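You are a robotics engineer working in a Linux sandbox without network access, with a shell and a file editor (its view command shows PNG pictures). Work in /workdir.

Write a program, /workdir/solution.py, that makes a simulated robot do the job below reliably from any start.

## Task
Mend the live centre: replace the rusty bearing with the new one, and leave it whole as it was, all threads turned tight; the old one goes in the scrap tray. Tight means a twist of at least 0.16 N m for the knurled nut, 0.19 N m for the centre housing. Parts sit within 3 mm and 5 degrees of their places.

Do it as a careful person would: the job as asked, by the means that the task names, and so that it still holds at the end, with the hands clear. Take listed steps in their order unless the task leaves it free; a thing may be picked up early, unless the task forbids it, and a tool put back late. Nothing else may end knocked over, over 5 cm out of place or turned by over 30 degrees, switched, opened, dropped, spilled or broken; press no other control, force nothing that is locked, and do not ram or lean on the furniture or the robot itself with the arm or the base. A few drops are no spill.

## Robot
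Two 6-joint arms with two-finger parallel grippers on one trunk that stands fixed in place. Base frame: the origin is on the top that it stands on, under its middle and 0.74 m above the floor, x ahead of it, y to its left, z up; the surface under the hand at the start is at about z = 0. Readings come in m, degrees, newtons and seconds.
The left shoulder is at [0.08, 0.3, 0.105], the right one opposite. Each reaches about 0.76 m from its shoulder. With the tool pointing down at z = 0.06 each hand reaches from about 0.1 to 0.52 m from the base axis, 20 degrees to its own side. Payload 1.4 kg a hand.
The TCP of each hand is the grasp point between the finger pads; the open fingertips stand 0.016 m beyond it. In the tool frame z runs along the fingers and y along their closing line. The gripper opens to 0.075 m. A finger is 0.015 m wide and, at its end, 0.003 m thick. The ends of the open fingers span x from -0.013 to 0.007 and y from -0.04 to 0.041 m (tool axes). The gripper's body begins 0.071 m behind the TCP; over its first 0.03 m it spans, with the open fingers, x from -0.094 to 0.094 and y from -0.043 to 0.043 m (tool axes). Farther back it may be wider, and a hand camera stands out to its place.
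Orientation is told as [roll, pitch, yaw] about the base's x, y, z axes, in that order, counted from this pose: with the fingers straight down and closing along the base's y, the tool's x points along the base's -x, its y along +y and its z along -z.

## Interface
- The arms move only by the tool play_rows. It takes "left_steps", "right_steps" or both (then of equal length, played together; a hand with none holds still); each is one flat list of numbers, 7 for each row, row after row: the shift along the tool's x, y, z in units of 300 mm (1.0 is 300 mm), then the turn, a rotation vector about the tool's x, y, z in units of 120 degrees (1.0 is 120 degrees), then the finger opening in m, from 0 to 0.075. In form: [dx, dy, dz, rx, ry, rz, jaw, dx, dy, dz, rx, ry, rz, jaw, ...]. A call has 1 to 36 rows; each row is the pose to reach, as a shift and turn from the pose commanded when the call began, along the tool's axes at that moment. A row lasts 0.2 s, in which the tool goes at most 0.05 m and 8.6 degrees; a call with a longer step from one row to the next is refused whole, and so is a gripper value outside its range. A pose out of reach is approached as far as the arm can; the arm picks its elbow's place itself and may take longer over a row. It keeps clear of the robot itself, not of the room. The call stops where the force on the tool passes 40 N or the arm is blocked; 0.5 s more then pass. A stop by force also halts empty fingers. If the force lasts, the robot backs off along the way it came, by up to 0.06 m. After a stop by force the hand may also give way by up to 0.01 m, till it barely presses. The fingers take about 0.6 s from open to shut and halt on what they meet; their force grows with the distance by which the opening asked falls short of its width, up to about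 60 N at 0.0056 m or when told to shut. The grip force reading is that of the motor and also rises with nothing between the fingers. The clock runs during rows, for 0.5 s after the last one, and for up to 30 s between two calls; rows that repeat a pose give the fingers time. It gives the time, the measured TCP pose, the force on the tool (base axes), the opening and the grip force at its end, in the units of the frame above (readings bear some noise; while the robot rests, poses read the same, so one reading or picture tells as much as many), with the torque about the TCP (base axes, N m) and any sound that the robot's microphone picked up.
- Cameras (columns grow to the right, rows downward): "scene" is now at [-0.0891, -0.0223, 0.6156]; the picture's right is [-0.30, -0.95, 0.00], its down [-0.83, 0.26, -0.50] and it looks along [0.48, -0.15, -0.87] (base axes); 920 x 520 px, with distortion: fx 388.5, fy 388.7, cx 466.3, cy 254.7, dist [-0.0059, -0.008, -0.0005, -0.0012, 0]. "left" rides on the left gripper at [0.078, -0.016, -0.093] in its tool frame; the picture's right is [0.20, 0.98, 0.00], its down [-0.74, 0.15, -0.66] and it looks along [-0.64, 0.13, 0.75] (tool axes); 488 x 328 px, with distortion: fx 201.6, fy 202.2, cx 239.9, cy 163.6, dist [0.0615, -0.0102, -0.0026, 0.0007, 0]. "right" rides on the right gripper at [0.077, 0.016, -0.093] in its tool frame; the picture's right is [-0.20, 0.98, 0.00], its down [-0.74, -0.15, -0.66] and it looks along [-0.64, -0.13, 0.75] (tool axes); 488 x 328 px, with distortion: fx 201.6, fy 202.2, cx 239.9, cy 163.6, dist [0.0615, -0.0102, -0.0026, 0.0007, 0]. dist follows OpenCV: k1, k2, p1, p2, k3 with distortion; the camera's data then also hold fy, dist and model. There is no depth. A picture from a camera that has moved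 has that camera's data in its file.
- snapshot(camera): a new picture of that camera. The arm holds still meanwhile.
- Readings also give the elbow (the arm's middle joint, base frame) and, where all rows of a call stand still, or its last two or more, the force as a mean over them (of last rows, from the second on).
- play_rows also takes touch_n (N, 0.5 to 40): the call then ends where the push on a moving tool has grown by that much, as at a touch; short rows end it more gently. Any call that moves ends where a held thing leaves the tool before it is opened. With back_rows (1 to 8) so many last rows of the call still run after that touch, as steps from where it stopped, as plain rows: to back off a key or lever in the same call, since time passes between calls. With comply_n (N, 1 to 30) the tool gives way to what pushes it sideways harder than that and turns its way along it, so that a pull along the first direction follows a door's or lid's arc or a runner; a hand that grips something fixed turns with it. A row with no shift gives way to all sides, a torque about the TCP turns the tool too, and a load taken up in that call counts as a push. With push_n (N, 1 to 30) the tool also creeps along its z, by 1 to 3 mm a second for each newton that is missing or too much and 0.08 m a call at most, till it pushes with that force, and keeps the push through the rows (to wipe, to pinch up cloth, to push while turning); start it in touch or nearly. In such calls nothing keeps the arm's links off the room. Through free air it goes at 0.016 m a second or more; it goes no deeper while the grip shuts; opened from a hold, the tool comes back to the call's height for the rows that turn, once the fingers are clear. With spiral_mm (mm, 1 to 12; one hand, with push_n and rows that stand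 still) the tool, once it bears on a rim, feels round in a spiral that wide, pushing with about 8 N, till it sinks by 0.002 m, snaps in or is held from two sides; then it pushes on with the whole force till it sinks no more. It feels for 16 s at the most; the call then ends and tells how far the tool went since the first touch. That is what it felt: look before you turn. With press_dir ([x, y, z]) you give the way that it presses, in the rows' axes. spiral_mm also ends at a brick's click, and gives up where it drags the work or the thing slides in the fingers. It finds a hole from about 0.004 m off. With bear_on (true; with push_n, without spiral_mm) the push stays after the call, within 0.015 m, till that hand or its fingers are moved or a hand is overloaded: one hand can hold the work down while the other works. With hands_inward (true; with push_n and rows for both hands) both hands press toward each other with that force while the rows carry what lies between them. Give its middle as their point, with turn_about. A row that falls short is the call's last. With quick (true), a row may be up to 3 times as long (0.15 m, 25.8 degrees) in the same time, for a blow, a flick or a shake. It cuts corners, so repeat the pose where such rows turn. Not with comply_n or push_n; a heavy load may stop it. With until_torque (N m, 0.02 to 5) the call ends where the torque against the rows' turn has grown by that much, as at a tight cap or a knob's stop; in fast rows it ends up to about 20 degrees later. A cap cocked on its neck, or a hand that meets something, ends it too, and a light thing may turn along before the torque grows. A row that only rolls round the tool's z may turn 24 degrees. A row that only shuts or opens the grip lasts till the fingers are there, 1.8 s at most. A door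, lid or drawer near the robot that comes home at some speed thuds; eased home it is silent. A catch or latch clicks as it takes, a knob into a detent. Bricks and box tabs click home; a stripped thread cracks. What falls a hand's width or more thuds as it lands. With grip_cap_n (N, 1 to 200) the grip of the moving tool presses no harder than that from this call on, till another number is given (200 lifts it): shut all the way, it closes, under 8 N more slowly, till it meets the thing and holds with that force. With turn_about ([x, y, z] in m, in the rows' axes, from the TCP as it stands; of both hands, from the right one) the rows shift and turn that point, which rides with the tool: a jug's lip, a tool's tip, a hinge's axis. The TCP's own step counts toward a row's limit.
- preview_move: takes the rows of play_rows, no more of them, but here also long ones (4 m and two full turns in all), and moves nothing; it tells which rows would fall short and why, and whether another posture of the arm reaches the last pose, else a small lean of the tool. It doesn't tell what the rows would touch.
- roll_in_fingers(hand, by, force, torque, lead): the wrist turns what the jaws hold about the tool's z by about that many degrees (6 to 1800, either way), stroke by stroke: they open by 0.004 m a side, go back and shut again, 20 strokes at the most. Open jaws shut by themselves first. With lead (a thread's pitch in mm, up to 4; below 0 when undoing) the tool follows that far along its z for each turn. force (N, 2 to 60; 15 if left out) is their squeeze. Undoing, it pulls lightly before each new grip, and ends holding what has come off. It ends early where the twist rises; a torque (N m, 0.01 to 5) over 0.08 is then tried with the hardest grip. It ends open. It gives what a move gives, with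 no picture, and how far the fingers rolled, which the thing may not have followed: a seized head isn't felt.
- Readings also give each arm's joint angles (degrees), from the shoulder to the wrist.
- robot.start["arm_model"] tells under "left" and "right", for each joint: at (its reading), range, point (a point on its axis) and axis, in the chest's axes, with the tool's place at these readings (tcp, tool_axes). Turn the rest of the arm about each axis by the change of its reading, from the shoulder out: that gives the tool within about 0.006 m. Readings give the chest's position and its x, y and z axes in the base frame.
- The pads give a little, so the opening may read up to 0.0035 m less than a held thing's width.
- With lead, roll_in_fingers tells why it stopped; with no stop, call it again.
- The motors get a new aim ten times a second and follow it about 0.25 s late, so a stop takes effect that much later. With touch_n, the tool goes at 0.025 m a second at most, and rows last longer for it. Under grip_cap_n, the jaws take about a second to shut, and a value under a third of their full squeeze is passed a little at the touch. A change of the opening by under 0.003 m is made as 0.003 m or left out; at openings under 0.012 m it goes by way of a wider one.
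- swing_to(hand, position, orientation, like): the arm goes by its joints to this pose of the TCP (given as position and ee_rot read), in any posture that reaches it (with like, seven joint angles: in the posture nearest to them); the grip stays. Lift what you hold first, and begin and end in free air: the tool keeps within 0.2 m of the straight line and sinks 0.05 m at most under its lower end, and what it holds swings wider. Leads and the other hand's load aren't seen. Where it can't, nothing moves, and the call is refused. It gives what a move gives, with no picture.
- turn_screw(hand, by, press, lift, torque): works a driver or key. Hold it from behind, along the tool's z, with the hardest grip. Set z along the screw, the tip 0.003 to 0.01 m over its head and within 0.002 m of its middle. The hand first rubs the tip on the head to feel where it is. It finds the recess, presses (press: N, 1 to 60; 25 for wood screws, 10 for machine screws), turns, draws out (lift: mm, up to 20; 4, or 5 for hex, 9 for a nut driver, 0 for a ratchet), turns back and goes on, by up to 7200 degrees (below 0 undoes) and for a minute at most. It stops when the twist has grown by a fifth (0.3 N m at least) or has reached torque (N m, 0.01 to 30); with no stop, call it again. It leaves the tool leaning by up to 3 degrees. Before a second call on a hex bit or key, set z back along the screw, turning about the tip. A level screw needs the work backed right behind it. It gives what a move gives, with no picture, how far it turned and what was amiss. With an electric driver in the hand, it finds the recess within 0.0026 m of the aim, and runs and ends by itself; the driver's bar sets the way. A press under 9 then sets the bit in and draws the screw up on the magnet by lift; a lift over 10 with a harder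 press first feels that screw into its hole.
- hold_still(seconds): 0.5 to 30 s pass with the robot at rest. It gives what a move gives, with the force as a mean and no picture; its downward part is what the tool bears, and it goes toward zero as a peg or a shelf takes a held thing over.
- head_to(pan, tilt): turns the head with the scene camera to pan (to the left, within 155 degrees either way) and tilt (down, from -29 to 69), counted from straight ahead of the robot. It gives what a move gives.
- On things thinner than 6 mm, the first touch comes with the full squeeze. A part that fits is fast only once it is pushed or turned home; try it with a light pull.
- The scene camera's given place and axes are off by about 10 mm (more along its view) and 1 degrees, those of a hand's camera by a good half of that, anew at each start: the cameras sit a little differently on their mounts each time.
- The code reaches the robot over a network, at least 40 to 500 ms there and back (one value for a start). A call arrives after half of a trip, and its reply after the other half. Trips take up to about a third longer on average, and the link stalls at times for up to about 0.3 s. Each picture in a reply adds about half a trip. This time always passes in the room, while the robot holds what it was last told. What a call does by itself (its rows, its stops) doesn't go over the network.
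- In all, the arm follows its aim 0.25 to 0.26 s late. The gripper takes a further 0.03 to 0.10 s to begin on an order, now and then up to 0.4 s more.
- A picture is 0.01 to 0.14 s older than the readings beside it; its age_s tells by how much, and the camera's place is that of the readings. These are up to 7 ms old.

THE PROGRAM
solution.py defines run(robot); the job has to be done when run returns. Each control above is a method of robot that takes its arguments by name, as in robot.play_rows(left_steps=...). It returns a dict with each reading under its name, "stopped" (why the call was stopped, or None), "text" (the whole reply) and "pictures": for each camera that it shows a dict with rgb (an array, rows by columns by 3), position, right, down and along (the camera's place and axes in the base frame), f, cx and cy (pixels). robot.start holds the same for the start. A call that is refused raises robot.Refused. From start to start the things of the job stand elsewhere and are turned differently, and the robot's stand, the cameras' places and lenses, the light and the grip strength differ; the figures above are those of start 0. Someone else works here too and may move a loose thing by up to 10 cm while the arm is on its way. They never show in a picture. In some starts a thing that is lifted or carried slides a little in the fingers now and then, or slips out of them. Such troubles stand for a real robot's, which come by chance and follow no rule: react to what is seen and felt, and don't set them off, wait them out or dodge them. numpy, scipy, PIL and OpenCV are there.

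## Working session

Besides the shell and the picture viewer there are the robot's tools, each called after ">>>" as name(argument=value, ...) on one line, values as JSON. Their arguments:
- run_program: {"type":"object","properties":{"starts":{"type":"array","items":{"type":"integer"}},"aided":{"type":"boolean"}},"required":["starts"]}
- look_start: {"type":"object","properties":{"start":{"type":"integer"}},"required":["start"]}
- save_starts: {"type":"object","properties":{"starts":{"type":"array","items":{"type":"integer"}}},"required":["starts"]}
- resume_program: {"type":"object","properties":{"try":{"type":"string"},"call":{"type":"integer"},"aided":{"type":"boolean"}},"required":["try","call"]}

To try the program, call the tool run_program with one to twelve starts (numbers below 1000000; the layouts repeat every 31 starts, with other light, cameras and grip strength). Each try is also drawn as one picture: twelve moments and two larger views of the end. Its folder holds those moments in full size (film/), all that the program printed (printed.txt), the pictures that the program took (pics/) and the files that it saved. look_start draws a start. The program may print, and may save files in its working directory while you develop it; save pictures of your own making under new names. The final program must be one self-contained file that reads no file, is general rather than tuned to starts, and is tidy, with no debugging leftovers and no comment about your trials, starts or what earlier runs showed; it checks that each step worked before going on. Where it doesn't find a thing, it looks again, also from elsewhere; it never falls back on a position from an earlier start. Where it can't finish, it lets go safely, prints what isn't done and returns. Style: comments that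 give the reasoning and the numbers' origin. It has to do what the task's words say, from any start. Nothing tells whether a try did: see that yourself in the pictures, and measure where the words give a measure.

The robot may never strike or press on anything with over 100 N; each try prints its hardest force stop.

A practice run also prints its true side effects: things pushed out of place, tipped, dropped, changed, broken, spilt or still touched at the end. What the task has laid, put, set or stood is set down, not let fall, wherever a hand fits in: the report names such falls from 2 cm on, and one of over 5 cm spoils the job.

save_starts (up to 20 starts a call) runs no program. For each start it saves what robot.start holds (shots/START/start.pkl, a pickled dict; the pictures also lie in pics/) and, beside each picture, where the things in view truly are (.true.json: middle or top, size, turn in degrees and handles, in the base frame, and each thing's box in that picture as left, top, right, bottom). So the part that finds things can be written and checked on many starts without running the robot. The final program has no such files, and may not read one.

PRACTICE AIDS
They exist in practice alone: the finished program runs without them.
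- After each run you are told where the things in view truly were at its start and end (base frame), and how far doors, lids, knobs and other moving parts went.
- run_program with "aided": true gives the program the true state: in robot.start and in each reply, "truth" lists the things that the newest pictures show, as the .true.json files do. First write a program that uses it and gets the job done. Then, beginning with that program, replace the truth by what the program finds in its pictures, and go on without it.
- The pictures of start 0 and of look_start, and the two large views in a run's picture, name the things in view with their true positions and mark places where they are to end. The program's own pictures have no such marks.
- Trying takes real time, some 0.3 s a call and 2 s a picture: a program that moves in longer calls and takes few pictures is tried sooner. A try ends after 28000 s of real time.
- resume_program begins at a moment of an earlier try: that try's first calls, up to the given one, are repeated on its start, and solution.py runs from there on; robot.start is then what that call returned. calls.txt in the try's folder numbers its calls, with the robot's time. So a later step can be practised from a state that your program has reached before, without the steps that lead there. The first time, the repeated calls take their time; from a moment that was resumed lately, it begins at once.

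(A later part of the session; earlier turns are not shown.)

```bash
cd /workdir; sed -n 1,300p dev/src/g_job.py
```

```text
from f_bench import *


# ---------------------------------------------------------------- the job

RING_GRIP, HARD_GRIP = 35, 200              # N; 200 lifts the cap
HOUSING_TILT = 35                           # only tilted so far can the hand lift it over the nut
SHANK_HOLD = 0.119                          # the TCP over the housing's rim, when carrying it
TIGHT = 0.26                                # N m: a third more than the 0.19 that is asked
# A stop comes late, so the grip is set to slip before a thread could strip.  The pads' friction
# is about 0.38, so a grip of F slips at a twist of 0.38 F times the part's width.
SLIP_TWIST = 0.40


class Job(Bench):

    def mend(self):
        self.map_table()
        self.calibrate(self.arm)
        for part in (self.housing, self.nut, *self.rings):
            self.carry(part, self.park)
        self.carry(self.rusty, self.scrap)
        for part in (self.new, *self.rings[::-1], self.nut, self.housing):
            self.carry(part, self.mount)
        self.stow(*self.arms)

    def calibrate(self, arm):
        """The first look at the fixture is from beside it, as the hand may still be 2 cm off."""
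        foot, ahead = self.on_axis(PLATE_TOP), np.array([-0.065, 0, 0.175])
        for yaws in (np.arange(-90, 91, 10), np.arange(30, 111, 10), np.arange(-110, -29, 10)):
            try:
                self.go(arm, placing(foot, ahead, *self.stance(arm, [foot], ahead, tilts=(10, 0, 20, 30), yaws=yaws, give=15)), rest=1)
                return self.sight_fixture(arm)
            except Trouble as trouble:
                print(f"Looking again: {trouble}.")
        raise Trouble("the hand camera does not find the fixture")

    def carry(self, part, put):
        """Takes a part from wherever it is and puts it; after any mishap it starts from what it finds."""
        mishap = False
        self.watch()
        for _ in range(16):
            say(f"=== {part.name}: {put.__name__}")  #DEV
            try:
                if mishap:
                    mishap = False
                    self.recover()
                    self.watch()
                arm = self.scrapper() if put == self.scrap else self.arm
                if put == self.mount and part.mounted and part.sure:
                    return self.tighten(part) if part.turns else None
                if arm.held is part:
                    put(arm, part)
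                    if put != self.mount:
                        return
                elif self.other(arm).held is part:
                    self.park(self.other(arm), part, arm)
                elif part.mounted:
                    self.take_off(part)
                elif part is self.housing:
                    self.take_up_housing()
                else:
                    self.take_up(part, arm)
            except (Trouble, self.robot.Refused) as trouble:
                print(f"{part.name.capitalize()}: {trouble}; trying again.")
                mishap = True
                if isinstance(trouble, Missed) and part.mounted:    # missed twice, it is not on the shaft
                    part.mounted, part.sure = part.sure, False
        raise Trouble(f"the {part.name} would not go where it belongs")

    def reaches(self, arm, point, without):
        """The room that a nearly upright hand has at this point of the table."""
        points = point + np.outer([0.002, 0.04], UP)
        return stances(arm, points, TIPS_POINT, self.blocks(arm, without), tilts=TILTS[:5])[2]

    def scrapper(self):
        if self.tray is None:
            return self.arm
        return max((self.arm, self.helper), key=lambda arm: min(self.reaches(arm, self.tray[:3] + 0.07 * UP, ["tray"]), 0.02))

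    def recover(self):
        """Takes stock after a mishap, and draws the hands up and out of the work."""
        for arm in (a for a in self.arms if a not in self.stowed):
            arm.whim = RANDOM.uniform(-35, 35)      # the next try is not to be the same as this one
            part = arm.held
            over_shaft = arm.at_shaft if part else norm(arm.pose[:2] - self.fixture[:2]) < 0.025
            if part and not arm.has(part, slid=True):
                part.spot, arm.held = arm.held_at * [1, 1, 0], None
                if over_shaft:
                    part.fall_on_shaft()
            elif part:
                self.sight_held(arm, self.look(arm))
                if over_shaft and arm.held_at[2] < SHAFT_TOP + 0.008:   # not clear of it: back down it goes
                    self.slide_down(arm, part, arm.pose)
                    arm.held = None
                    part.fall_on_shaft()
            if arm.held:
                rise = 0 if over_shaft else 0.04 - arm.held_at[2]
            else:
                arm.grip(max(arm.jaw, 0.055), load=0)
                round_housing = self.place_of(self.housing) is not None and norm(arm.pose[:2] - self.place_of(self.housing)[:2]) < 0.04
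                rise = (self.place_of(self.housing)[2] + 0.19 if round_housing else 0.16 if over_shaft else 0.06) - arm.pose[2]
            if rise > 0.003:
                arm.line(moved(arm.pose, rise * UP), rest=1)

    # -- on the table

    def take_up(self, part, wanted):
        """Takes a ring with the wanted arm, or with the other if that gets at it much better."""
        for _ in range(4):
            if part.spot is None:
                self.find(part, self.fixture)
            arm = max((wanted, self.other(wanted)), key=lambda arm: min(self.reaches(arm, part.spot, [part]), 0.008))
            if not arm.calibrated:
                self.calibrate(arm)
            tilts = np.add(TILTS, self.least_tilt() if arm is self.arm else 0)
            yaw, tilt = self.stance(arm, part.spot + np.outer([0.002, 0.03], UP), TIPS_POINT, [part], tilts=tilts)
            self.go(arm, placing(part.spot + 0.03 * UP, TIPS_POINT, yaw, tilt), jaw=part.width + 0.018, rest=1)
            if self.sight_loose(arm, part):
                break
        else:
            raise Trouble("it is not where it seemed to be")
        # The fingertips go down onto the table, so that they take the ring by its whole height.
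        corner = 0.006 * abs(sind(tilt))    # the tips are 12 mm wide
        low = placing(part.spot + corner * UP, TIPS_POINT, yaw, tilt)
        arm.settle(moved(low, 0.008 * UP), within=0.0025)
        if arm.touch_down(low) > 0.007:
            raise Trouble("a finger came down on something")
        touched = arm.aim is not None       # else the robot stopped it short
        table = apply(arm.tool, TIPS_POINT[None])[0, 2] - 0.002 - corner
        self.take(arm, part, np.r_[part.spot[:2], table] if touched else part.spot)
        self.sight_taken(arm, 0.0004 if touched else 0.002)
        arm.line(moved(arm.pose, 0.03 * UP))
        self.check_hold(arm)

    def sight_loose(self, arm, part):
        """Finds a part under the hand; tells whether it is near enough to take from here."""
        view, expected = self.look(arm), part.spot
        seen = match(view, part.shape(), standing(view), [*expected[:2], 0, 0], [0.007, 0.007, 0.0015, 1], gap=3, tries=1000)
        say("  loose", part.name, seen, "off", (seen.values[:3] - expected) * 1000, tint_of(view, part.shape(), standing(view)(seen.values)))  #DEV
        if seen.merit > SURE:
            part.spot = seen.values[:3]
            return norm(part.spot[:2] - expected[:2]) < 0.012
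        self.find(part, expected)
        return False

    def find(self, part, near):
        """Searches the table for a part; if it is not there, it may have fallen onto the shaft."""
        try:
            self.search(lambda view: self.spy(part, view), part.name, near, 0.25 if part is self.housing else 0.16)
        except Trouble:
            part.fall_on_shaft()
            raise

    def take_up_housing(self):
        arm, part = self.arm, self.housing
        for _ in range(4):
            if part.spot is None:
                self.find(part, self.fixture)
            way = part.spot + np.outer([SHANK_HOLD, SHANK_HOLD + 0.06, part.height + 0.035], UP)
            yaw, tilt = self.stance(arm, way, TCP, [part], tilts=(HOUSING_TILT,), tilted=[0, 0, -20], give=10)
            self.go(arm, placing(way[2], TCP, yaw, tilt - 20), jaw=0.06, rest=1)    # less tilted, the camera sees all of it
            if self.sight_loose(arm, part):
                break
        else:
            raise Trouble("it is not where it seemed to be")
        for _ in range(2):
            arm.settle(placing(part.spot + SHANK_HOLD * UP, TCP, yaw, tilt))
            if not self.sight_loose(arm, part):
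                raise Trouble("it is not between the fingers")
            if norm(arm.pose[:2] - part.spot[:2]) < 0.0025:
                break
        self.take(arm, part, part.spot)
        arm.line(moved(arm.pose, 0.04 * UP), step=0.012, load=part.weight, rest=1)
        self.check_hold(arm)

    def take(self, arm, part, at):
        """Shuts the fingers on a part that stands at that place."""
        arm.shut_on(part, HARD_GRIP if part is self.housing else RING_GRIP)
        arm.grasp = inverse(arm.tool) @ frame(at, about(2, arm.pose[3]))
        arm.grasp[1, 3] = 0                 # the fingers centre it
        arm.held, arm.taken, arm.pinch, arm.at_shaft = part, arm.grasp, arm.opening, part.mounted
        part.spot, part.mounted, part.sure = None, False, True

    def park(self, arm, part, taker=None):
        """Puts a part on the table, where the taker (if it is the other arm) can get at it too."""
        for _ in range(4):
            if part is self.housing:
                spot, tilts = self.housing_spot(arm, level_tilt(arm)), (level_tilt(arm),)
            else:
                spot, tilts = self.ring_spots({arm, taker or arm})[0], (level_tilt(arm), *TILTS)
            yaw, tilt = self.stance(arm, spot + np.outer([0.002, 0.06], UP), arm.grasp[:3, 3], tilts=tilts)
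            self.go(arm, placing(spot + 0.06 * UP, arm.grasp[:3, 3], yaw, tilt), rest=1)
            view = self.look(arm)
            self.sight_held(arm, view)
            if part is self.housing:
                tilt = level_tilt(arm)
                break
            if self.is_bare(arm, view, spot):
                break
            self.free = self.free[norm(self.free - spot) > 0.04]        # something has been put there
        self.set_down(arm, part, spot, yaw, tilt)

    def scrap(self, arm, part):
        for _ in range(4):
            if self.tray is None:
                self.search(self.spy_tray, "scrap tray", self.fixture)
            floor = self.tray[:3] + TRAY_FLOOR * UP
            yaw, tilt = self.stance(arm, floor + np.outer([0.005, 0.11], UP), arm.grasp[:3, 3], ["tray"], tilts=(level_tilt(arm), *TILTS))
            self.go(arm, placing(floor + 0.11 * UP, arm.grasp[:3, 3], yaw, tilt), rest=1)
            expected, view = self.tray, self.look(arm)
            if not self.spy_tray(view):
                self.search(self.spy_tray, "scrap tray", expected)
            elif norm(self.tray[:2] - expected[:2]) < 0.02:
                return self.set_down(arm, part, self.tray[:3] + TRAY_FLOOR * UP, yaw, tilt)
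        raise Trouble("the tray is not where it seemed to be")

    def set_down(self, arm, part, spot, yaw, tilt):
        askew = part.radius * abs(sind(tilt - level_tilt(arm)))
        low = placing(spot + askew * UP, arm.grasp[:3, 3], yaw, tilt)
        arm.line(moved(low, 0.014 * UP), rest=1)
        if part is self.housing:
            # Pushed down, it would tip with the soft wrist; so the arm only ceases to bear it.  That lowers it by 8 mm.
            arm.line(moved(low, 0.006 * UP), step=0.004, rest=1)
            say("  before unloading", (arm.pose - low)[:3] * 1000)  #DEV
            arm.line(moved(low, 0.004 * UP), load=0, rest=2)
            over = arm.pose[2] - low[2]
            say("  unloaded", (arm.pose - low)[:3] * 1000)  #DEV
        else:
            over = arm.touch_down(low, 0.022)
        self.check_hold(arm)
        if over > (0.014 if part in (self.rusty, self.housing) else 0.009):     # their heights are less well known
            self.free = self.free[norm(self.free - spot) > 0.04]
            arm.line(moved(arm.pose, 0.03 * UP), load=part.weight)
            raise Trouble("it came down on something")
        part.spot = arm.held_at - askew * UP
        if part is self.rusty:              # fingers that open on the tray's floor would drag it
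            arm.line(moved(arm.pose, 0.002 * UP), rest=1)
        self.let_go(arm, part.height + 0.035 - SHANK_HOLD if part is self.housing else 0.035)

    def let_go(self, arm, rise):
        part, arm.held = arm.held, None
        arm.grip(part.width + (0.035 if part is self.housing else 0.014), load=0)
        if rise:
            arm.line(moved(arm.pose, rise * UP))

    # -- on the shaft

    def over_shaft(self, part):
        """The pose from which the fingers go straight down round a part on the shaft."""
        arm = self.arm
        arm.whim = 0                        # the camera is gauged for one view of the shaft
        if part is self.housing:
            heights = part.seat + SHANK_HOLD + np.array([0, 0.1])
            yaw, _ = self.stance(arm, [self.on_axis(z) for z in heights], TCP, ["shaft"], tilts=(HOUSING_TILT,))
            return np.r_[self.on_axis(0.237), yaw, 15]
        yaw, tilt = self.stance(arm, [self.on_axis(part.seat), self.on_axis(0.135)], TIPS_POINT, ["shaft"], tilts=(self.least_tilt(),), give=5)
        return placing(self.on_axis(0.142), TIPS_POINT, yaw, tilt)

    def take_off(self, part):
        arm, above = self.arm, self.over_shaft(part)
        self.go(arm, above, jaw=0.06 if part is self.housing else 0.05)
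        if part is self.nut:
            self.wind_off(part)
        else:
            self.lift_off(part, above)
        arm.line(placing(self.seeming_axis(part, SHAFT_TOP + 0.014), arm.grasp[:3, 3], *self.level_pose(arm)[3:]), step=0.015)
        self.check_hold(arm)

    def level_pose(self, arm):
        return np.r_[arm.pose[:4], level_tilt(arm)]

    def lift_off(self, part, above):
        """Takes a ring, or unscrews and takes the housing, and lifts it a little to feel that it is free."""
        arm, raise_by, misses = self.arm, 0.0, 0
        # A ring that fell may hang anywhere from the shaft's shoulder down.
        hangs = [] if part.sure or part.turns else list(np.arange(SHOULDER, part.seat + part.height - 0.001, -0.015))
        for _ in range(7 + len(hangs)):
            if part.turned < part.turns:
                self.reach_round(part)
                self.unscrew(part, part.turns + 0.25)
                part.turned = part.turns
            at = self.on_axis(hangs[0]) if hangs else self.place_of(part) + raise_by * UP
            if part is self.housing:
                hold = placing(at + SHANK_HOLD * UP, TCP, above[3], HOUSING_TILT)
                arm.grip(0.05)
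                arm.line(np.r_[arm.pose[:3], above[3], arm.pose[4]])
            else:                           # the tips stay just clear of the ring below, which may be wider
                hold = placing(at + 0.0025 * UP, TIPS_POINT, *above[3:])
            arm.line(hold, jaw=max(arm.jaw, 0.05), rest=1)
            if part is self.housing:        # tilted so far, the camera looks over the fixture
                shift = self.sight_mounted(part, self.look(arm))
                part.shift = np.zeros(3) if shift is None else shift
                at, hold = at + part.shift, moved(hold, part.shift)
            else:
                self.sight_fixture(arm)
            arm.settle(hold)
            try:
                self.take(arm, part, at)
            except Trouble as trouble:      # too wide is the ring below, too narrow the bare shaft
```

```bash
cd /workdir; sed -n 300,540p dev/src/g_job.py; cat dev/hook.py dev/inject.py dev/x12.py
```

```text
            except Trouble as trouble:      # too wide is the ring below, too narrow the bare shaft
                if not hangs:
                    raise_by += -0.002 if isinstance(trouble, Missed) else 0.002
                    misses += isinstance(trouble, Missed)
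                if misses == 2:
                    raise
                hangs = hangs[1:]
                arm.grip(0.05)
                continue
            # A thread catches again at the least turn forward, so it is turned back as it is lifted.
            lifted = moved(hold, 0.009 * UP, yaw=15 if part.turns else 0)
            arm.line(lifted, step=0.003, load=part.weight, rest=1)
            self.check_hold(arm)
            if lifted[2] - arm.pose[2] < 0.005:
                return
            arm.held, part.mounted, part.turned = None, True, max(part.turns - 0.5, 0)
            arm.grip(0.05, load=0)
        raise Trouble("it does not come off")

    def wind_off(self, part):
        """A nut that is let go at the end of its thread may spring off, so its last strokes pull it."""
        arm = self.arm
        self.reach_round(part)
        low, high, tilt = self.unscrew(part, part.turns - 0.45)
        while part.turned < 2 * part.turns:
            self.wind(part, low, tilt)
            at = self.place_of(part)
            self.take(arm, part, at)
            arm.line(moved(arm.pose, 0.008 * UP), step=0.004)
            turned = self.turn(part, high, tilt, 0.008, pace=15, rest=1)
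            self.check_hold(arm)
            say("  pulled", (arm.held_at - at) * 1000)  #DEV
            if arm.held_at[2] - at[2] > 0.005 + turned * PITCH / 2:
                return
            arm.held, part.mounted = None, True
            arm.grip(0.05)
        raise Trouble("it does not come off")

    def mount(self, arm, part):
        arm.whim, glanced = 0, np.zeros(3)
        # Where it strikes the shaft's end, the next tries go round about what the camera says, and
        # against the way in which it glanced off.
        for aside in np.r_[np.zeros((2, 3)), circle(0.1 * part.radius, 0, 3), circle(0.18 * part.radius, 0, 5)]:
            level = self.hover(arm, part)
            if level is None:
                break
            target = self.seeming_axis(part, SHAFT_TOP) + aside - 0.4 * glanced
            arm.plumb(arm.grasp[:3, 3], target, 0.006 if part is self.nut else 0.01)
            self.check_hold(arm)
            glanced = np.clip(arm.held_at - target, -0.004, 0.004) * [1, 1, 0]
            say("  dipped to", (arm.held_at - self.seeming_axis(part, SHAFT_TOP)) * 1000)  #DEV
            if self.start_thread(arm) if part is self.nut else (
                    arm.held_at[2] < target[2] - 0.004 and self.slide_down(arm, part, level)):
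                if not part.turns:
                    self.gauge(arm)
                part.mounted, part.turned = True, part.turns
                return self.let_go(arm, 0 if part.turns else SHAFT_TOP + 0.016 + TIP - arm.pose[2])
            print(f"The {part.name} did not go on; trying again.")
            arm.line(moved(level, 0.002 * UP, yaw=10 if part.turns else 0), step=0.012)
            self.check_hold(arm)
        self.park(arm, part)                # it sits badly in the fingers, and is taken afresh

    def hover(self, arm, part):
        """Holds a part 9 mm over the shaft; gives the pose that has it level there, if there is one."""
        for _ in range(3):
            tilt = level_tilt(arm)
            ends = [self.seeming_axis(part, z) for z in (part.seat + part.turns * PITCH, SHAFT_TOP + 0.009)]
            try:
                level = placing(ends[1], arm.grasp[:3, 3], *self.stance(arm, ends, arm.grasp[:3, 3], ["shaft"], tilts=(tilt,), give=4))
            except Trouble as trouble:
                print(f"Held like this, {trouble}.")
                return None
            dip = atand(0.01, norm(self.fixture[:2] - arm.base))    # the shoulder tips it so far on the way down
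            above = placing(ends[1], arm.grasp[:3, 3], level[3], tilt + dip)
            if not arm.at_shaft:
                self.go(arm, moved(above, 0.006 * UP))
            arm.at_shaft = True
            arm.line(above, rest=2)
            self.check_hold(arm)
            self.sight_held(arm, self.look(arm) if part is self.housing else self.sight_fixture(arm))
            off = arm.held_at - ends[1]
            if norm(off[:2]) < 0.005 and abs(off[2]) < 0.0035 and abs(level_tilt(arm) - tilt) < 3:
                break
        return placing(ends[1], arm.grasp[:3, 3], *level[3:])

    def slide_down(self, arm, part, level):
        """Lowers a part that is round the shaft; tells whether it has got to its seat."""
        def at(z):
            return placing(self.seeming_axis(part, z), arm.grasp[:3, 3], *level[3:])

        def gets_to(z, within):
            """It may catch on an edge, and is then wriggled round."""
            for wriggle in (0.002, 0.0035, 0):
                self.check_hold(arm)
                say(f"  stage {z:.3f} residual {(arm.pose-at(z))[:3]*1000}")  #DEV
                if arm.pose[2] - at(z)[2] < within:
                    return True
                if wriggle:
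                    pushing = at(max(arm.held_at[2] - 0.008, z - 0.004))
                    arm.follow([moved(pushing, by) for by in circle(wriggle, 0, 11, 0, 450)] + [pushing, at(z - 0.002)], rest=1)
            return False

        seat = part.seat + part.turns * PITCH
        # Short stages keep the push small if it jams: the arm gives about 1 mm for each newton.
        for z in np.arange(arm.held_at[2] - 0.018, seat + 0.004, -0.02):
            arm.line(at(z), step=0.008, rest=1)
            if not gets_to(z, 0.007):
                return False
        arm.touch_down(at(seat), 0.012)
        return gets_to(seat, 0.005)

    def start_thread(self, arm):
        """Turns the nut forward under the push that it has; if it has caught, a light pull does not lift it."""
        arm.line(moved(arm.pose, -0.003 * UP, yaw=-45))
        low = arm.pose
        arm.line(moved(low, 0.007 * UP), rest=1)
        self.check_hold(arm)
        say(f"  pull: rose {(arm.pose[2]-low[2])*1000:.1f}")  #DEV
        return arm.pose[2] - low[2] < 0.002

    # -- threads

    def hold_height(self, part):
        """The TCP's height for turning: low on the housing's shank, on nearly all of the nut."""
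        return part.seat + np.clip(part.turned, 0, part.turns) * PITCH + (0.114 if part is self.housing else 0.001 + TIP)

    def swing(self, part):
        """The widest clear range of yaw for turning a part, and the tilt for it."""
        arm, yaws, best = self.arm, np.arange(-125, 126, 5), (0, 0, 0, 0)
        heights = self.hold_height(part) + PITCH * (np.array([[0], [part.turns + 1]]) - part.turned)
        # Close to its base the arm cannot hold the hand quite upright; a lean costs less than short strokes.
        for tilt, lean in lattice((0, 8, 16, 24) if part is self.housing else (0, 5, 10), (0.5, 2, 3.5)):
            poses = stack(*self.fixture[:2], heights, arm.bearing_to(self.fixture) + yaws, tilt)
            clear = (clearance(arm, poses, self.blocks(arm, ["shaft"]), lean) > 0.008).all(0)
            for run in np.split(np.arange(len(yaws)), np.flatnonzero(np.diff(clear)) + 1):
                if clear[run[0]]:
                    low, high = yaws[run[[0, -1]]]
                    best = max(best, (min(high - low, 150) - 2 * tilt - 30 * (lean - 0.5), low, high, tilt))
        say("  swing", np.array(best))  #DEV
        if best[0] < 20:
            raise Trouble("the hand has no room to turn it")
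        return best[1:]

    def sweep_to(self, part, yaw, tilt, rise=0.0, pace=23):
        """Rows that turn the hand about the shaft, to a yaw that is counted from the arm's line."""
        here, bearing = self.arm.pose, self.arm.bearing_to(self.fixture)
        there = np.r_[self.on_axis(self.hold_height(part) + rise), bearing + yaw, tilt]
        here[3] = bearing + wrap(here[3] - bearing)
        n = int(norm((there - here)[3:]) / pace + norm((there - here)[:3]) / 0.02) + 1
        return here + np.r_[np.arange(1, n), n - 0.25, n][:, None] / n * (there - here)

    def wind(self, part, yaw, tilt):
        """Opens the fingers and turns them back round the part."""
        arm, rows = self.arm, self.sweep_to(part, yaw, tilt)
        arm.follow(rows, jaw=part.width + 0.018, rest=1)
        say("  wound off", (arm.pose - rows[-1])[:3] * 1000)  #DEV
        arm.settle(rows[-1], 0.004)

    def turn(self, part, yaw, tilt, rise=0.0, pace=23, **options):
        """Turns the gripped part; gives the turns that the hand made."""
        arm, bearing = self.arm, self.arm.bearing_to(self.fixture)
        first, before = wrap(arm.pose[3] - bearing), part.turned
        part.turned += (yaw - first) / 360
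        rows = self.sweep_to(part, yaw, tilt, rise, pace)
        rows[:, :3] = rows[-1, :3]          # on the axis from the first row on
        done = arm.follow(rows, **options)
        turned = wrap(arm.pose[3] - bearing) - first
        part.turned = before + (turned - np.clip(turned, -3, 3)) / 360      # 3 degrees go in wind-up
        say(f"  stroke turned {part.turned:.2f} by {turned:.0f}", arm.stopped)  #DEV
        if not arm.has(part) or not done and "torque" not in arm.stopped:
            raise Trouble("the fingers lost it in turning")
        return part.turned - before

    def stroke(self, part, first, last, tilt, grip, **options):
        """Winds to the first yaw, grips and turns to the last; tells whether the twist stopped it."""
        self.wind(part, first, tilt)
        self.arm.shut_on(part, grip)
        self.turn(part, last, tilt, **options)
        return "torque" in self.arm.stopped

    def reach_round(self, part):
        """Lowers the open fingers round a threaded part, and looks at the fixture."""
        arm = self.arm
        if norm(arm.pose[:2] - self.fixture[:2]) > 0.02:
            self.go(arm, self.over_shaft(part), jaw=0.055)
        low, high, tilt = self.swing(part)
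        yaw = arm.bearing_to(self.fixture) + np.clip(0, low, high)
        arm.line(np.r_[self.on_axis(self.hold_height(part)), yaw, tilt], jaw=max(arm.jaw, 0.05), rest=1)
        self.sight_fixture(arm)

    def unscrew(self, part, until):
        """Undoes a thread up to so many turns; gives the swing."""
        low, high, tilt = self.swing(part)
        while part.turned < until - 0.05:
            self.stroke(part, max(low, high - 360 * (until - part.turned) - 3), high, tilt, HARD_GRIP)
        return low, high, tilt

    def tighten(self, part):
        """Runs a part down until the twist stops the hand, and then once more in a slow stroke."""
        self.reach_round(part)
        arm, (low, high, tilt) = self.arm, self.swing(part)
        grip = SLIP_TWIST / (0.38 * part.width) + 3     # the grip comes out 3 N under its cap
        middle, tight = (low + high) / 2, False
        for _ in range(int((part.turned + 2.5) * 360 / (high - low)) + 1):      # a thread may catch late
            tight = (self.stroke(part, high, low, tilt, grip * (1.3 if part.turned < -1 else 1), until_torque=TIGHT)
                     and self.stroke(part, min(middle + 20, high), max(middle - 20, low), tilt, grip, pace=3, until_torque=TIGHT))
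            if tight:
                break
        arm.grip(0.05)
        self.reach_round(part)
        if not tight or part.turned > 1.7:  # 2.5 mm short of its seat
            part.turned = part.turned if tight else part.turns
            part.sure = False
            raise Trouble("it sticks on its thread" if tight else "it turns without getting tight")
        part.turned = 0
        arm.line(np.r_[self.on_axis(0.237 if part is self.housing else 0.158), arm.pose[3:]])
        print(f"The {part.name} is tight.")

    def give_up(self, trouble):
        print(f"Not done: {trouble}.")
        for step in (self.recover, lambda: [self.park(arm, arm.held) for arm in self.arms if arm.held], lambda: self.stow(*self.arms)):
            try:
                step()
            except (Trouble, self.robot.Refused) as further:
                print(f"In letting go: {further}.")


def run(robot):
    job = Job(robot)
    try:
        job.mend()
        print("The live centre is mended.")
    except (Trouble, robot.Refused) as trouble:
        job.give_up(trouble)
# ---- development harness
import pickle as _pk, time as _time, traceback as _tb, copy as _copy
np.set_printoptions(precision=2,suppress=True,linewidth=220)
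_OUT=[None]; _LAST={'clock':0,'n':0,'truth':None,'pic':0}
def say(*a):
    if _OUT[0] is None: _OUT[0]=open('out.txt','w')
    print(*a,file=_OUT[0],flush=True)
_print=print
def print(*a,**k):
    _print(*a,**k)
    if 'file' not in k: say('PRINT',*a)
def _pack(r):
    r=dict(r); r['pictures']={k:{**v,'rgb':cv2.imencode('.png',v['rgb'])[1]} for k,v in (r.get('pictures') or {}).items()}; return r
def _unpack(r):
    r=dict(r); r['pictures']={k:{**v,'rgb':cv2.imdecode(v['rgb'],-1)} for k,v in r['pictures'].items()}; return r
def truth(name):
    for t in _LAST['truth'] or []:
        if name in t['name']: return t
_VIEWS=[]
def keep_view(v,name):
    flush_views(); _VIEWS.append((v,f"v{_LAST['n']:03d}_{name}.jpg"))
def flush_views():
    import os,sys; sys.path.insert(0,'/workdir/dev'); import viz
    os.makedirs('views',exist_ok=True)
    while _VIEWS:
        v,n=_VIEWS.pop(); viz.save(viz.draw(v,2),'views/'+n)
def tint_of(view,shape,placed):
    px=view.pixels(apply(shape.facing(placed),shape.spots)); ok=view.shows(px)
    return 'tint '+str(np.median(view.sample(view.layers,px)[ok],0)[:3]) if ok.any() else ''
def check_held(arm):
    key={'knurled nut':'nut','green seal':'seal','red bearing':'red','distance ring':'distance','thrust race':'thrust','brass spacer':'brass'}.get(arm.held.name,arm.held.name); t=truth(key)
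    if t:
        M=arm.tool@arm.grasp; c=M[:3,3]+M[:3,2]*arm.held.height/2; say('  held est-true mm',(c-t['centre'])*1000,'tilt est',round(np.degrees(np.arccos(M[2,2])),1),'true',t['tilt'])
class Logged:
    def __init__(s,robot,write=True):
        s.robot=robot; s.start=robot.start; s.Refused=robot.Refused; s.f=open('log.pkl','wb') if write else None; s.keep('start',{},robot.start); s.seen={}
    def keep(s,name,kw,r):
        if s.f: _pk.dump((name,kw,_pack(r)),s.f); s.f.flush()
        if r.get('truth'): _LAST['truth']=r['truth']
    def __getattr__(s,name):
        def call(**kw):
            try: r=getattr(s.robot,name)(**kw)
            except s.Refused as e:
                say('   REFUSED',name,str(e)[:300])
                if s.f: _pk.dump((name,kw,{'refused':str(e),'pictures':{}}),s.f)
                raise
            s.keep(name,kw,r); _LAST['n']+=1; _LAST['clock']=r.get('clock',_LAST['clock'])
            extra=[l for l in r['text'].split('\n') if l and not l.startswith(('left_','right_','clock','chest','head pan','truth','right joints allow','left joints allow','stops so far'))]
            side='left' if 'left_steps' in kw or kw.get('hand')=='left' else 'right'
            if name=='snapshot': say(f"    #{_LAST['n']} snapshot {kw['camera']}")
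            elif side+'_position' in r: say(f"    #{_LAST['n']} t={r['clock']} {name[:5]} {side[0]} n={len(kw.get(side+'_steps',[]))//7} p={(np.array(r[side+'_position'])*1000).round(1).tolist()} e={r[side+'_ee_rot']} F={r[side+'_contact_force']} Tz={r[side+'_ft_torque'][2]} o={r[side+'_opening']} g={r[side+'_grip_force']}",extra or '')
            for t in r.get('truth') or []:
                if 'centre' in t:
                    v=(t['centre'],t.get('tilt')); o=s.seen.get(t['name'])
                    if o is None or np.abs(np.subtract(o[0],v[0])).max()>0.0011 or abs((o[1] or 0)-(v[1] or 0))>1:
                        s.seen[t['name']]=v; say(f"        T {t['name']} {t['centre']} tilt {t.get('tilt')} z {t.get('foot_top_z')}")
            return r
        return call
_run=run
def run(robot):
    t=_time.time(); c=_time.process_time()
    try: _run(Logged(robot))
    except Exception: say(_tb.format_exc()); raise
    finally: flush_views(); say('END sim',_LAST['clock'],'calls',_LAST['n'],'real',round(_time.time()-t),'cpu',round(_time.process_time()-c))
KEY={'knurled nut':'nut','green seal':'seal','red bearing':'red','distance ring':'distance','thrust race':'thrust','brass spacer':'brass','centre housing':'housing'}
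def true_of(part): return truth(KEY.get(part.name,part.name))
def upset(job,arm,part,kind,rng):
    """puts the held part into an odd pose"""
    global TILTS
    say('INJECT',part.name,kind)
    if kind=='lie':
        for _ in range(40):
            spots,strain=job.free_spots([arm],0.09); spot=spots[rng.integers(len(spots))]
            try:
                yaw,tilt=job.stance(arm,spot+np.outer([0.002,0.06],UP),arm.grasp[:3,3],tilts=(level_tilt(arm),),yaws=np.array([rng.uniform(-50,50)]))
                d=about(2,yaw)[:,0]*rng.choice([1,-1]); ends=spot+np.outer([0.05,0.1,0.15],d)
                if norm(ends[:,None]-job.free).min(1).max()<0.012 and distances(ends+0.01*UP,job.blocks(arm)).min()>0.05 and clearance(arm,placing(spot+0.07*d+0.12*UP,TCP,yaw,tilt)[None],job.blocks(arm))[0]>0.01: break
            except Trouble: pass
        job.go(arm,placing(spot+0.05*UP,arm.grasp[:3,3],yaw,tilt),rest=1); arm.line(placing(spot,arm.grasp[:3,3],yaw,tilt),load=0,rest=1)
        arm.grip(0.0,grip_cap_n=12); arm.line(moved(arm.pose,0.065*d-0.008*UP),step=0.01); arm.held=None; arm.grip(0.07); arm.line(moved(arm.pose,0.08*UP),rest=8)
    elif kind=='edge':
        Job.park(job,arm,part); keep=TILTS; TILTS=(-33,-30,-27,-24,-20); lt=job.least_tilt; job.least_tilt=lambda:0
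        try: job.take_up(part,arm)
        finally: TILTS=keep; job.least_tilt=lt
        arm=job.arm if job.arm.held else job.helper
        for _ in range(60):
            spots,strain=job.free_spots([arm],0.04); spot=spots[rng.integers(len(spots))]
            try: yaw,tilt=job.stance(arm,spot+np.outer([0.016,0.06],UP),arm.grasp[:3,3],tilts=(47,),yaws=np.array([rng.uniform(-70,70)])); break
            except Trouble: pass
        job.go(arm,placing(spot+0.06*UP,arm.grasp[:3,3],yaw,tilt),rest=1); job.set_down(arm,part,spot,yaw,tilt)
    else:
        for _ in range(60):
            if kind=='plate':
                p=rng.uniform(-1,1,2)*np.add(PLATE,0.012)
                if (np.abs(p)<np.add(CLAMP,part.radius*0.7)).all(): continue
                spot=job.fixture[:3]+about(2,job.fixture[3])@np.r_[p,0.04 if (np.abs(p)<np.add(CLAMP,part.radius)).all() else 0.018]
            elif kind=='tray': spot=job.tray[:3]*[1,1,0]+about(2,job.tray[3])@np.r_[rng.uniform(-1,1,2)*np.add(TRAY,0.008),0.033]
            elif kind=='ring':
                o=[p for p in job.parts[1:] if p.spot is not None]; spot=o[rng.integers(len(o))].spot+about(2,rng.uniform(0,360))@[rng.uniform(0.012,0.024),0,0.022]
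            elif kind=='mast': spot=about(2,rng.uniform(-110,110))@[rng.uniform(0.066,0.08),0,0.004]
            elif kind=='foot': spot=np.r_[rng.uniform(0.01,0.11),np.sign(arm.base[1])*rng.uniform(0.165,0.185),0.004]
            try: yaw,tilt=job.stance(arm,spot+np.outer([0,0.04],UP),arm.grasp[:3,3],tilts=TILTS+(40,46)); break
            except Trouble: pass
        job.go(arm,placing(spot+0.04*UP,arm.grasp[:3,3],yaw,tilt),rest=1); arm.line(placing(spot,arm.grasp[:3,3],yaw,tilt),rest=1); job.let_go(arm,0.04)
    part.spot=None; return arm
KEY={'knurled nut':'nut','green seal':'seal','red bearing':'red','distance ring':'distance','thrust race':'thrust','brass spacer':'brass','centre housing':'housing'}
def true_of(part): return truth(KEY.get(part.name,part.name))
def upset(job,arm,part,kind,rng):
    """puts the held part into an odd pose"""
    global TILTS
    say('INJECT',part.name,kind)
    if kind=='lie':
        for _ in range(40):
            spots,strain=job.free_spots([arm],0.09); spot=spots[rng.integers(len(spots))]
            try:
                yaw,tilt=job.stance(arm,spot+np.outer([0.002,0.06],UP),arm.grasp[:3,3],tilts=(level_tilt(arm),),yaws=np.array([rng.uniform(-50,50)]))
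                d=about(2,yaw)[:,0]*rng.choice([1,-1]); ends=spot+np.outer([0.05,0.1,0.15],d)
                if norm(ends[:,None]-job.free).min(1).max()<0.012 and distances(ends+0.01*UP,job.blocks(arm)).min()>0.05 and clearance(arm,placing(spot+0.07*d+0.12*UP,TCP,yaw,tilt)[None],job.blocks(arm))[0]>0.01: break
            except Trouble: pass
        job.go(arm,placing(spot+0.05*UP,arm.grasp[:3,3],yaw,tilt),rest=1); arm.line(placing(spot,arm.grasp[:3,3],yaw,tilt),load=0,rest=1)
        arm.grip(0.0,grip_cap_n=12); arm.line(moved(arm.pose,0.065*d-0.008*UP),step=0.01); arm.held=None; arm.grip(0.07); arm.line(moved(arm.pose,0.08*UP),rest=8)
    elif kind=='edge':
        Job.park(job,arm,part); keep=TILTS; TILTS=(-33,-30,-27,-24,-20); lt=job.least_tilt; job.least_tilt=lambda:0
        try: job.take_up(part,arm)
        finally: TILTS=keep; job.least_tilt=lt
        arm=job.arm if job.arm.held else job.helper
        for _ in range(60):
            spots,strain=job.free_spots([arm],0.04); spot=spots[rng.integers(len(spots))]
            try: yaw,tilt=job.stance(arm,spot+np.outer([0.016,0.06],UP),arm.grasp[:3,3],tilts=(47,),yaws=np.array([rng.uniform(-70,70)])); break
            except Trouble: pass
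        job.go(arm,placing(spot+0.06*UP,arm.grasp[:3,3],yaw,tilt),rest=1); job.set_down(arm,part,spot,yaw,tilt)
    else:
        for _ in range(60):
            if kind=='plate':
                p=rng.uniform(-1,1,2)*np.add(PLATE,0.012)
                if (np.abs(p)<np.add(CLAMP,part.radius*0.7)).all(): continue
                spot=job.fixture[:3]+about(2,job.fixture[3])@np.r_[p,0.04 if (np.abs(p)<np.add(CLAMP,part.radius)).all() else 0.018]
            elif kind=='tray': spot=job.tray[:3]*[1,1,0]+about(2,job.tray[3])@np.r_[rng.uniform(-1,1,2)*np.add(TRAY,0.008),0.033]
            elif kind=='ring':
                o=[p for p in job.parts[1:] if p.spot is not None]; spot=o[rng.integers(len(o))].spot+about(2,rng.uniform(0,360))@[rng.uniform(0.012,0.024),0,0.022]
            elif kind=='mast': spot=about(2,rng.uniform(-110,110))@[rng.uniform(0.066,0.08),0,0.004]
            elif kind=='foot': spot=np.r_[rng.uniform(0.01,0.11),np.sign(arm.base[1])*rng.uniform(0.165,0.185),0.004]
            try: yaw,tilt=job.stance(arm,spot+np.outer([0,0.04],UP),arm.grasp[:3,3],tilts=TILTS+(40,46)); break
            except Trouble: pass
        job.go(arm,placing(spot+0.04*UP,arm.grasp[:3,3],yaw,tilt),rest=1); arm.line(placing(spot,arm.grasp[:3,3],yaw,tilt),rest=1); job.let_go(arm,0.04)
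    part.spot=None; return arm
class Collect(Job):
    def park(s,arm,part,taker=None):
        kind='lie' if part is s.housing else s.kinds.pop()
        if kind=='tray' and (s.tray is None or s.scrapper() is not arm): kind='edge'
        try: arm=upset(s,arm,part,kind,s.rng)
        except Trouble as e: say('inject failed',e); s.recover(); return Job.park(s,arm,part) if arm.held else None
        v=s.survey(); t=true_of(part); s.note(part,kind,'head',v,t)
        if not t: return
        for whim in (-45,40):
            arm.whim=whim; c=np.array(t['centre'])+np.r_[s.rng.uniform(-0.012,0.012,2),0]; at=np.array([0.01,0,0.12 if part is s.housing else 0.06])
            try: s.go(arm,placing(c,at,*s.stance(arm,[c],at,tilts=TILTS,give=15)),jaw=0.055,rest=1)
            except Trouble: continue
            v=s.look(arm); s.note(part,kind,'hand',v,true_of(part) or t)
        arm.whim=0
        if part is s.housing: s.extra=[block(t['centre'],radius=0.085,top=0.05)]
        else: part.spot=np.array(t['centre'])
    extra=[]
    def blocks(s,*a,**k): return Job.blocks(s,*a,**k)+s.extra
    def watch(s): pass
    def note(s,part,kind,cam,v,t):
        s.data.append(dict(name=part.name,kind=kind,cam=cam,n=_LAST['n'],frame=v.frame,open=v.open.astype(np.uint8),table=v.table,truth=t,fixture=s.fixture,tray=s.tray,leaflet=s.leaflet,others={p.name:p.spot for p in s.parts if p.spot is not None and p is not part}))
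        _pk.dump(s.data,open('odd.pkl','wb')); say('NOTE',part.name,kind,cam,t)
def run(robot):
    job=Collect(robot); job.data=[]; job.rng=np.random.default_rng(int(abs(robot.start['right_position'][0])*1e5)); job.kinds=list(job.rng.permutation(['edge']*4+['plate']*2+['tray','ring']))
    job.map_table(); job.calibrate(job.arm)
    for part in (job.housing,job.nut,*job.rings,job.rusty,job.new):
        try: job.carry(part,job.park)
        except Trouble as e: say('skip',e)
```

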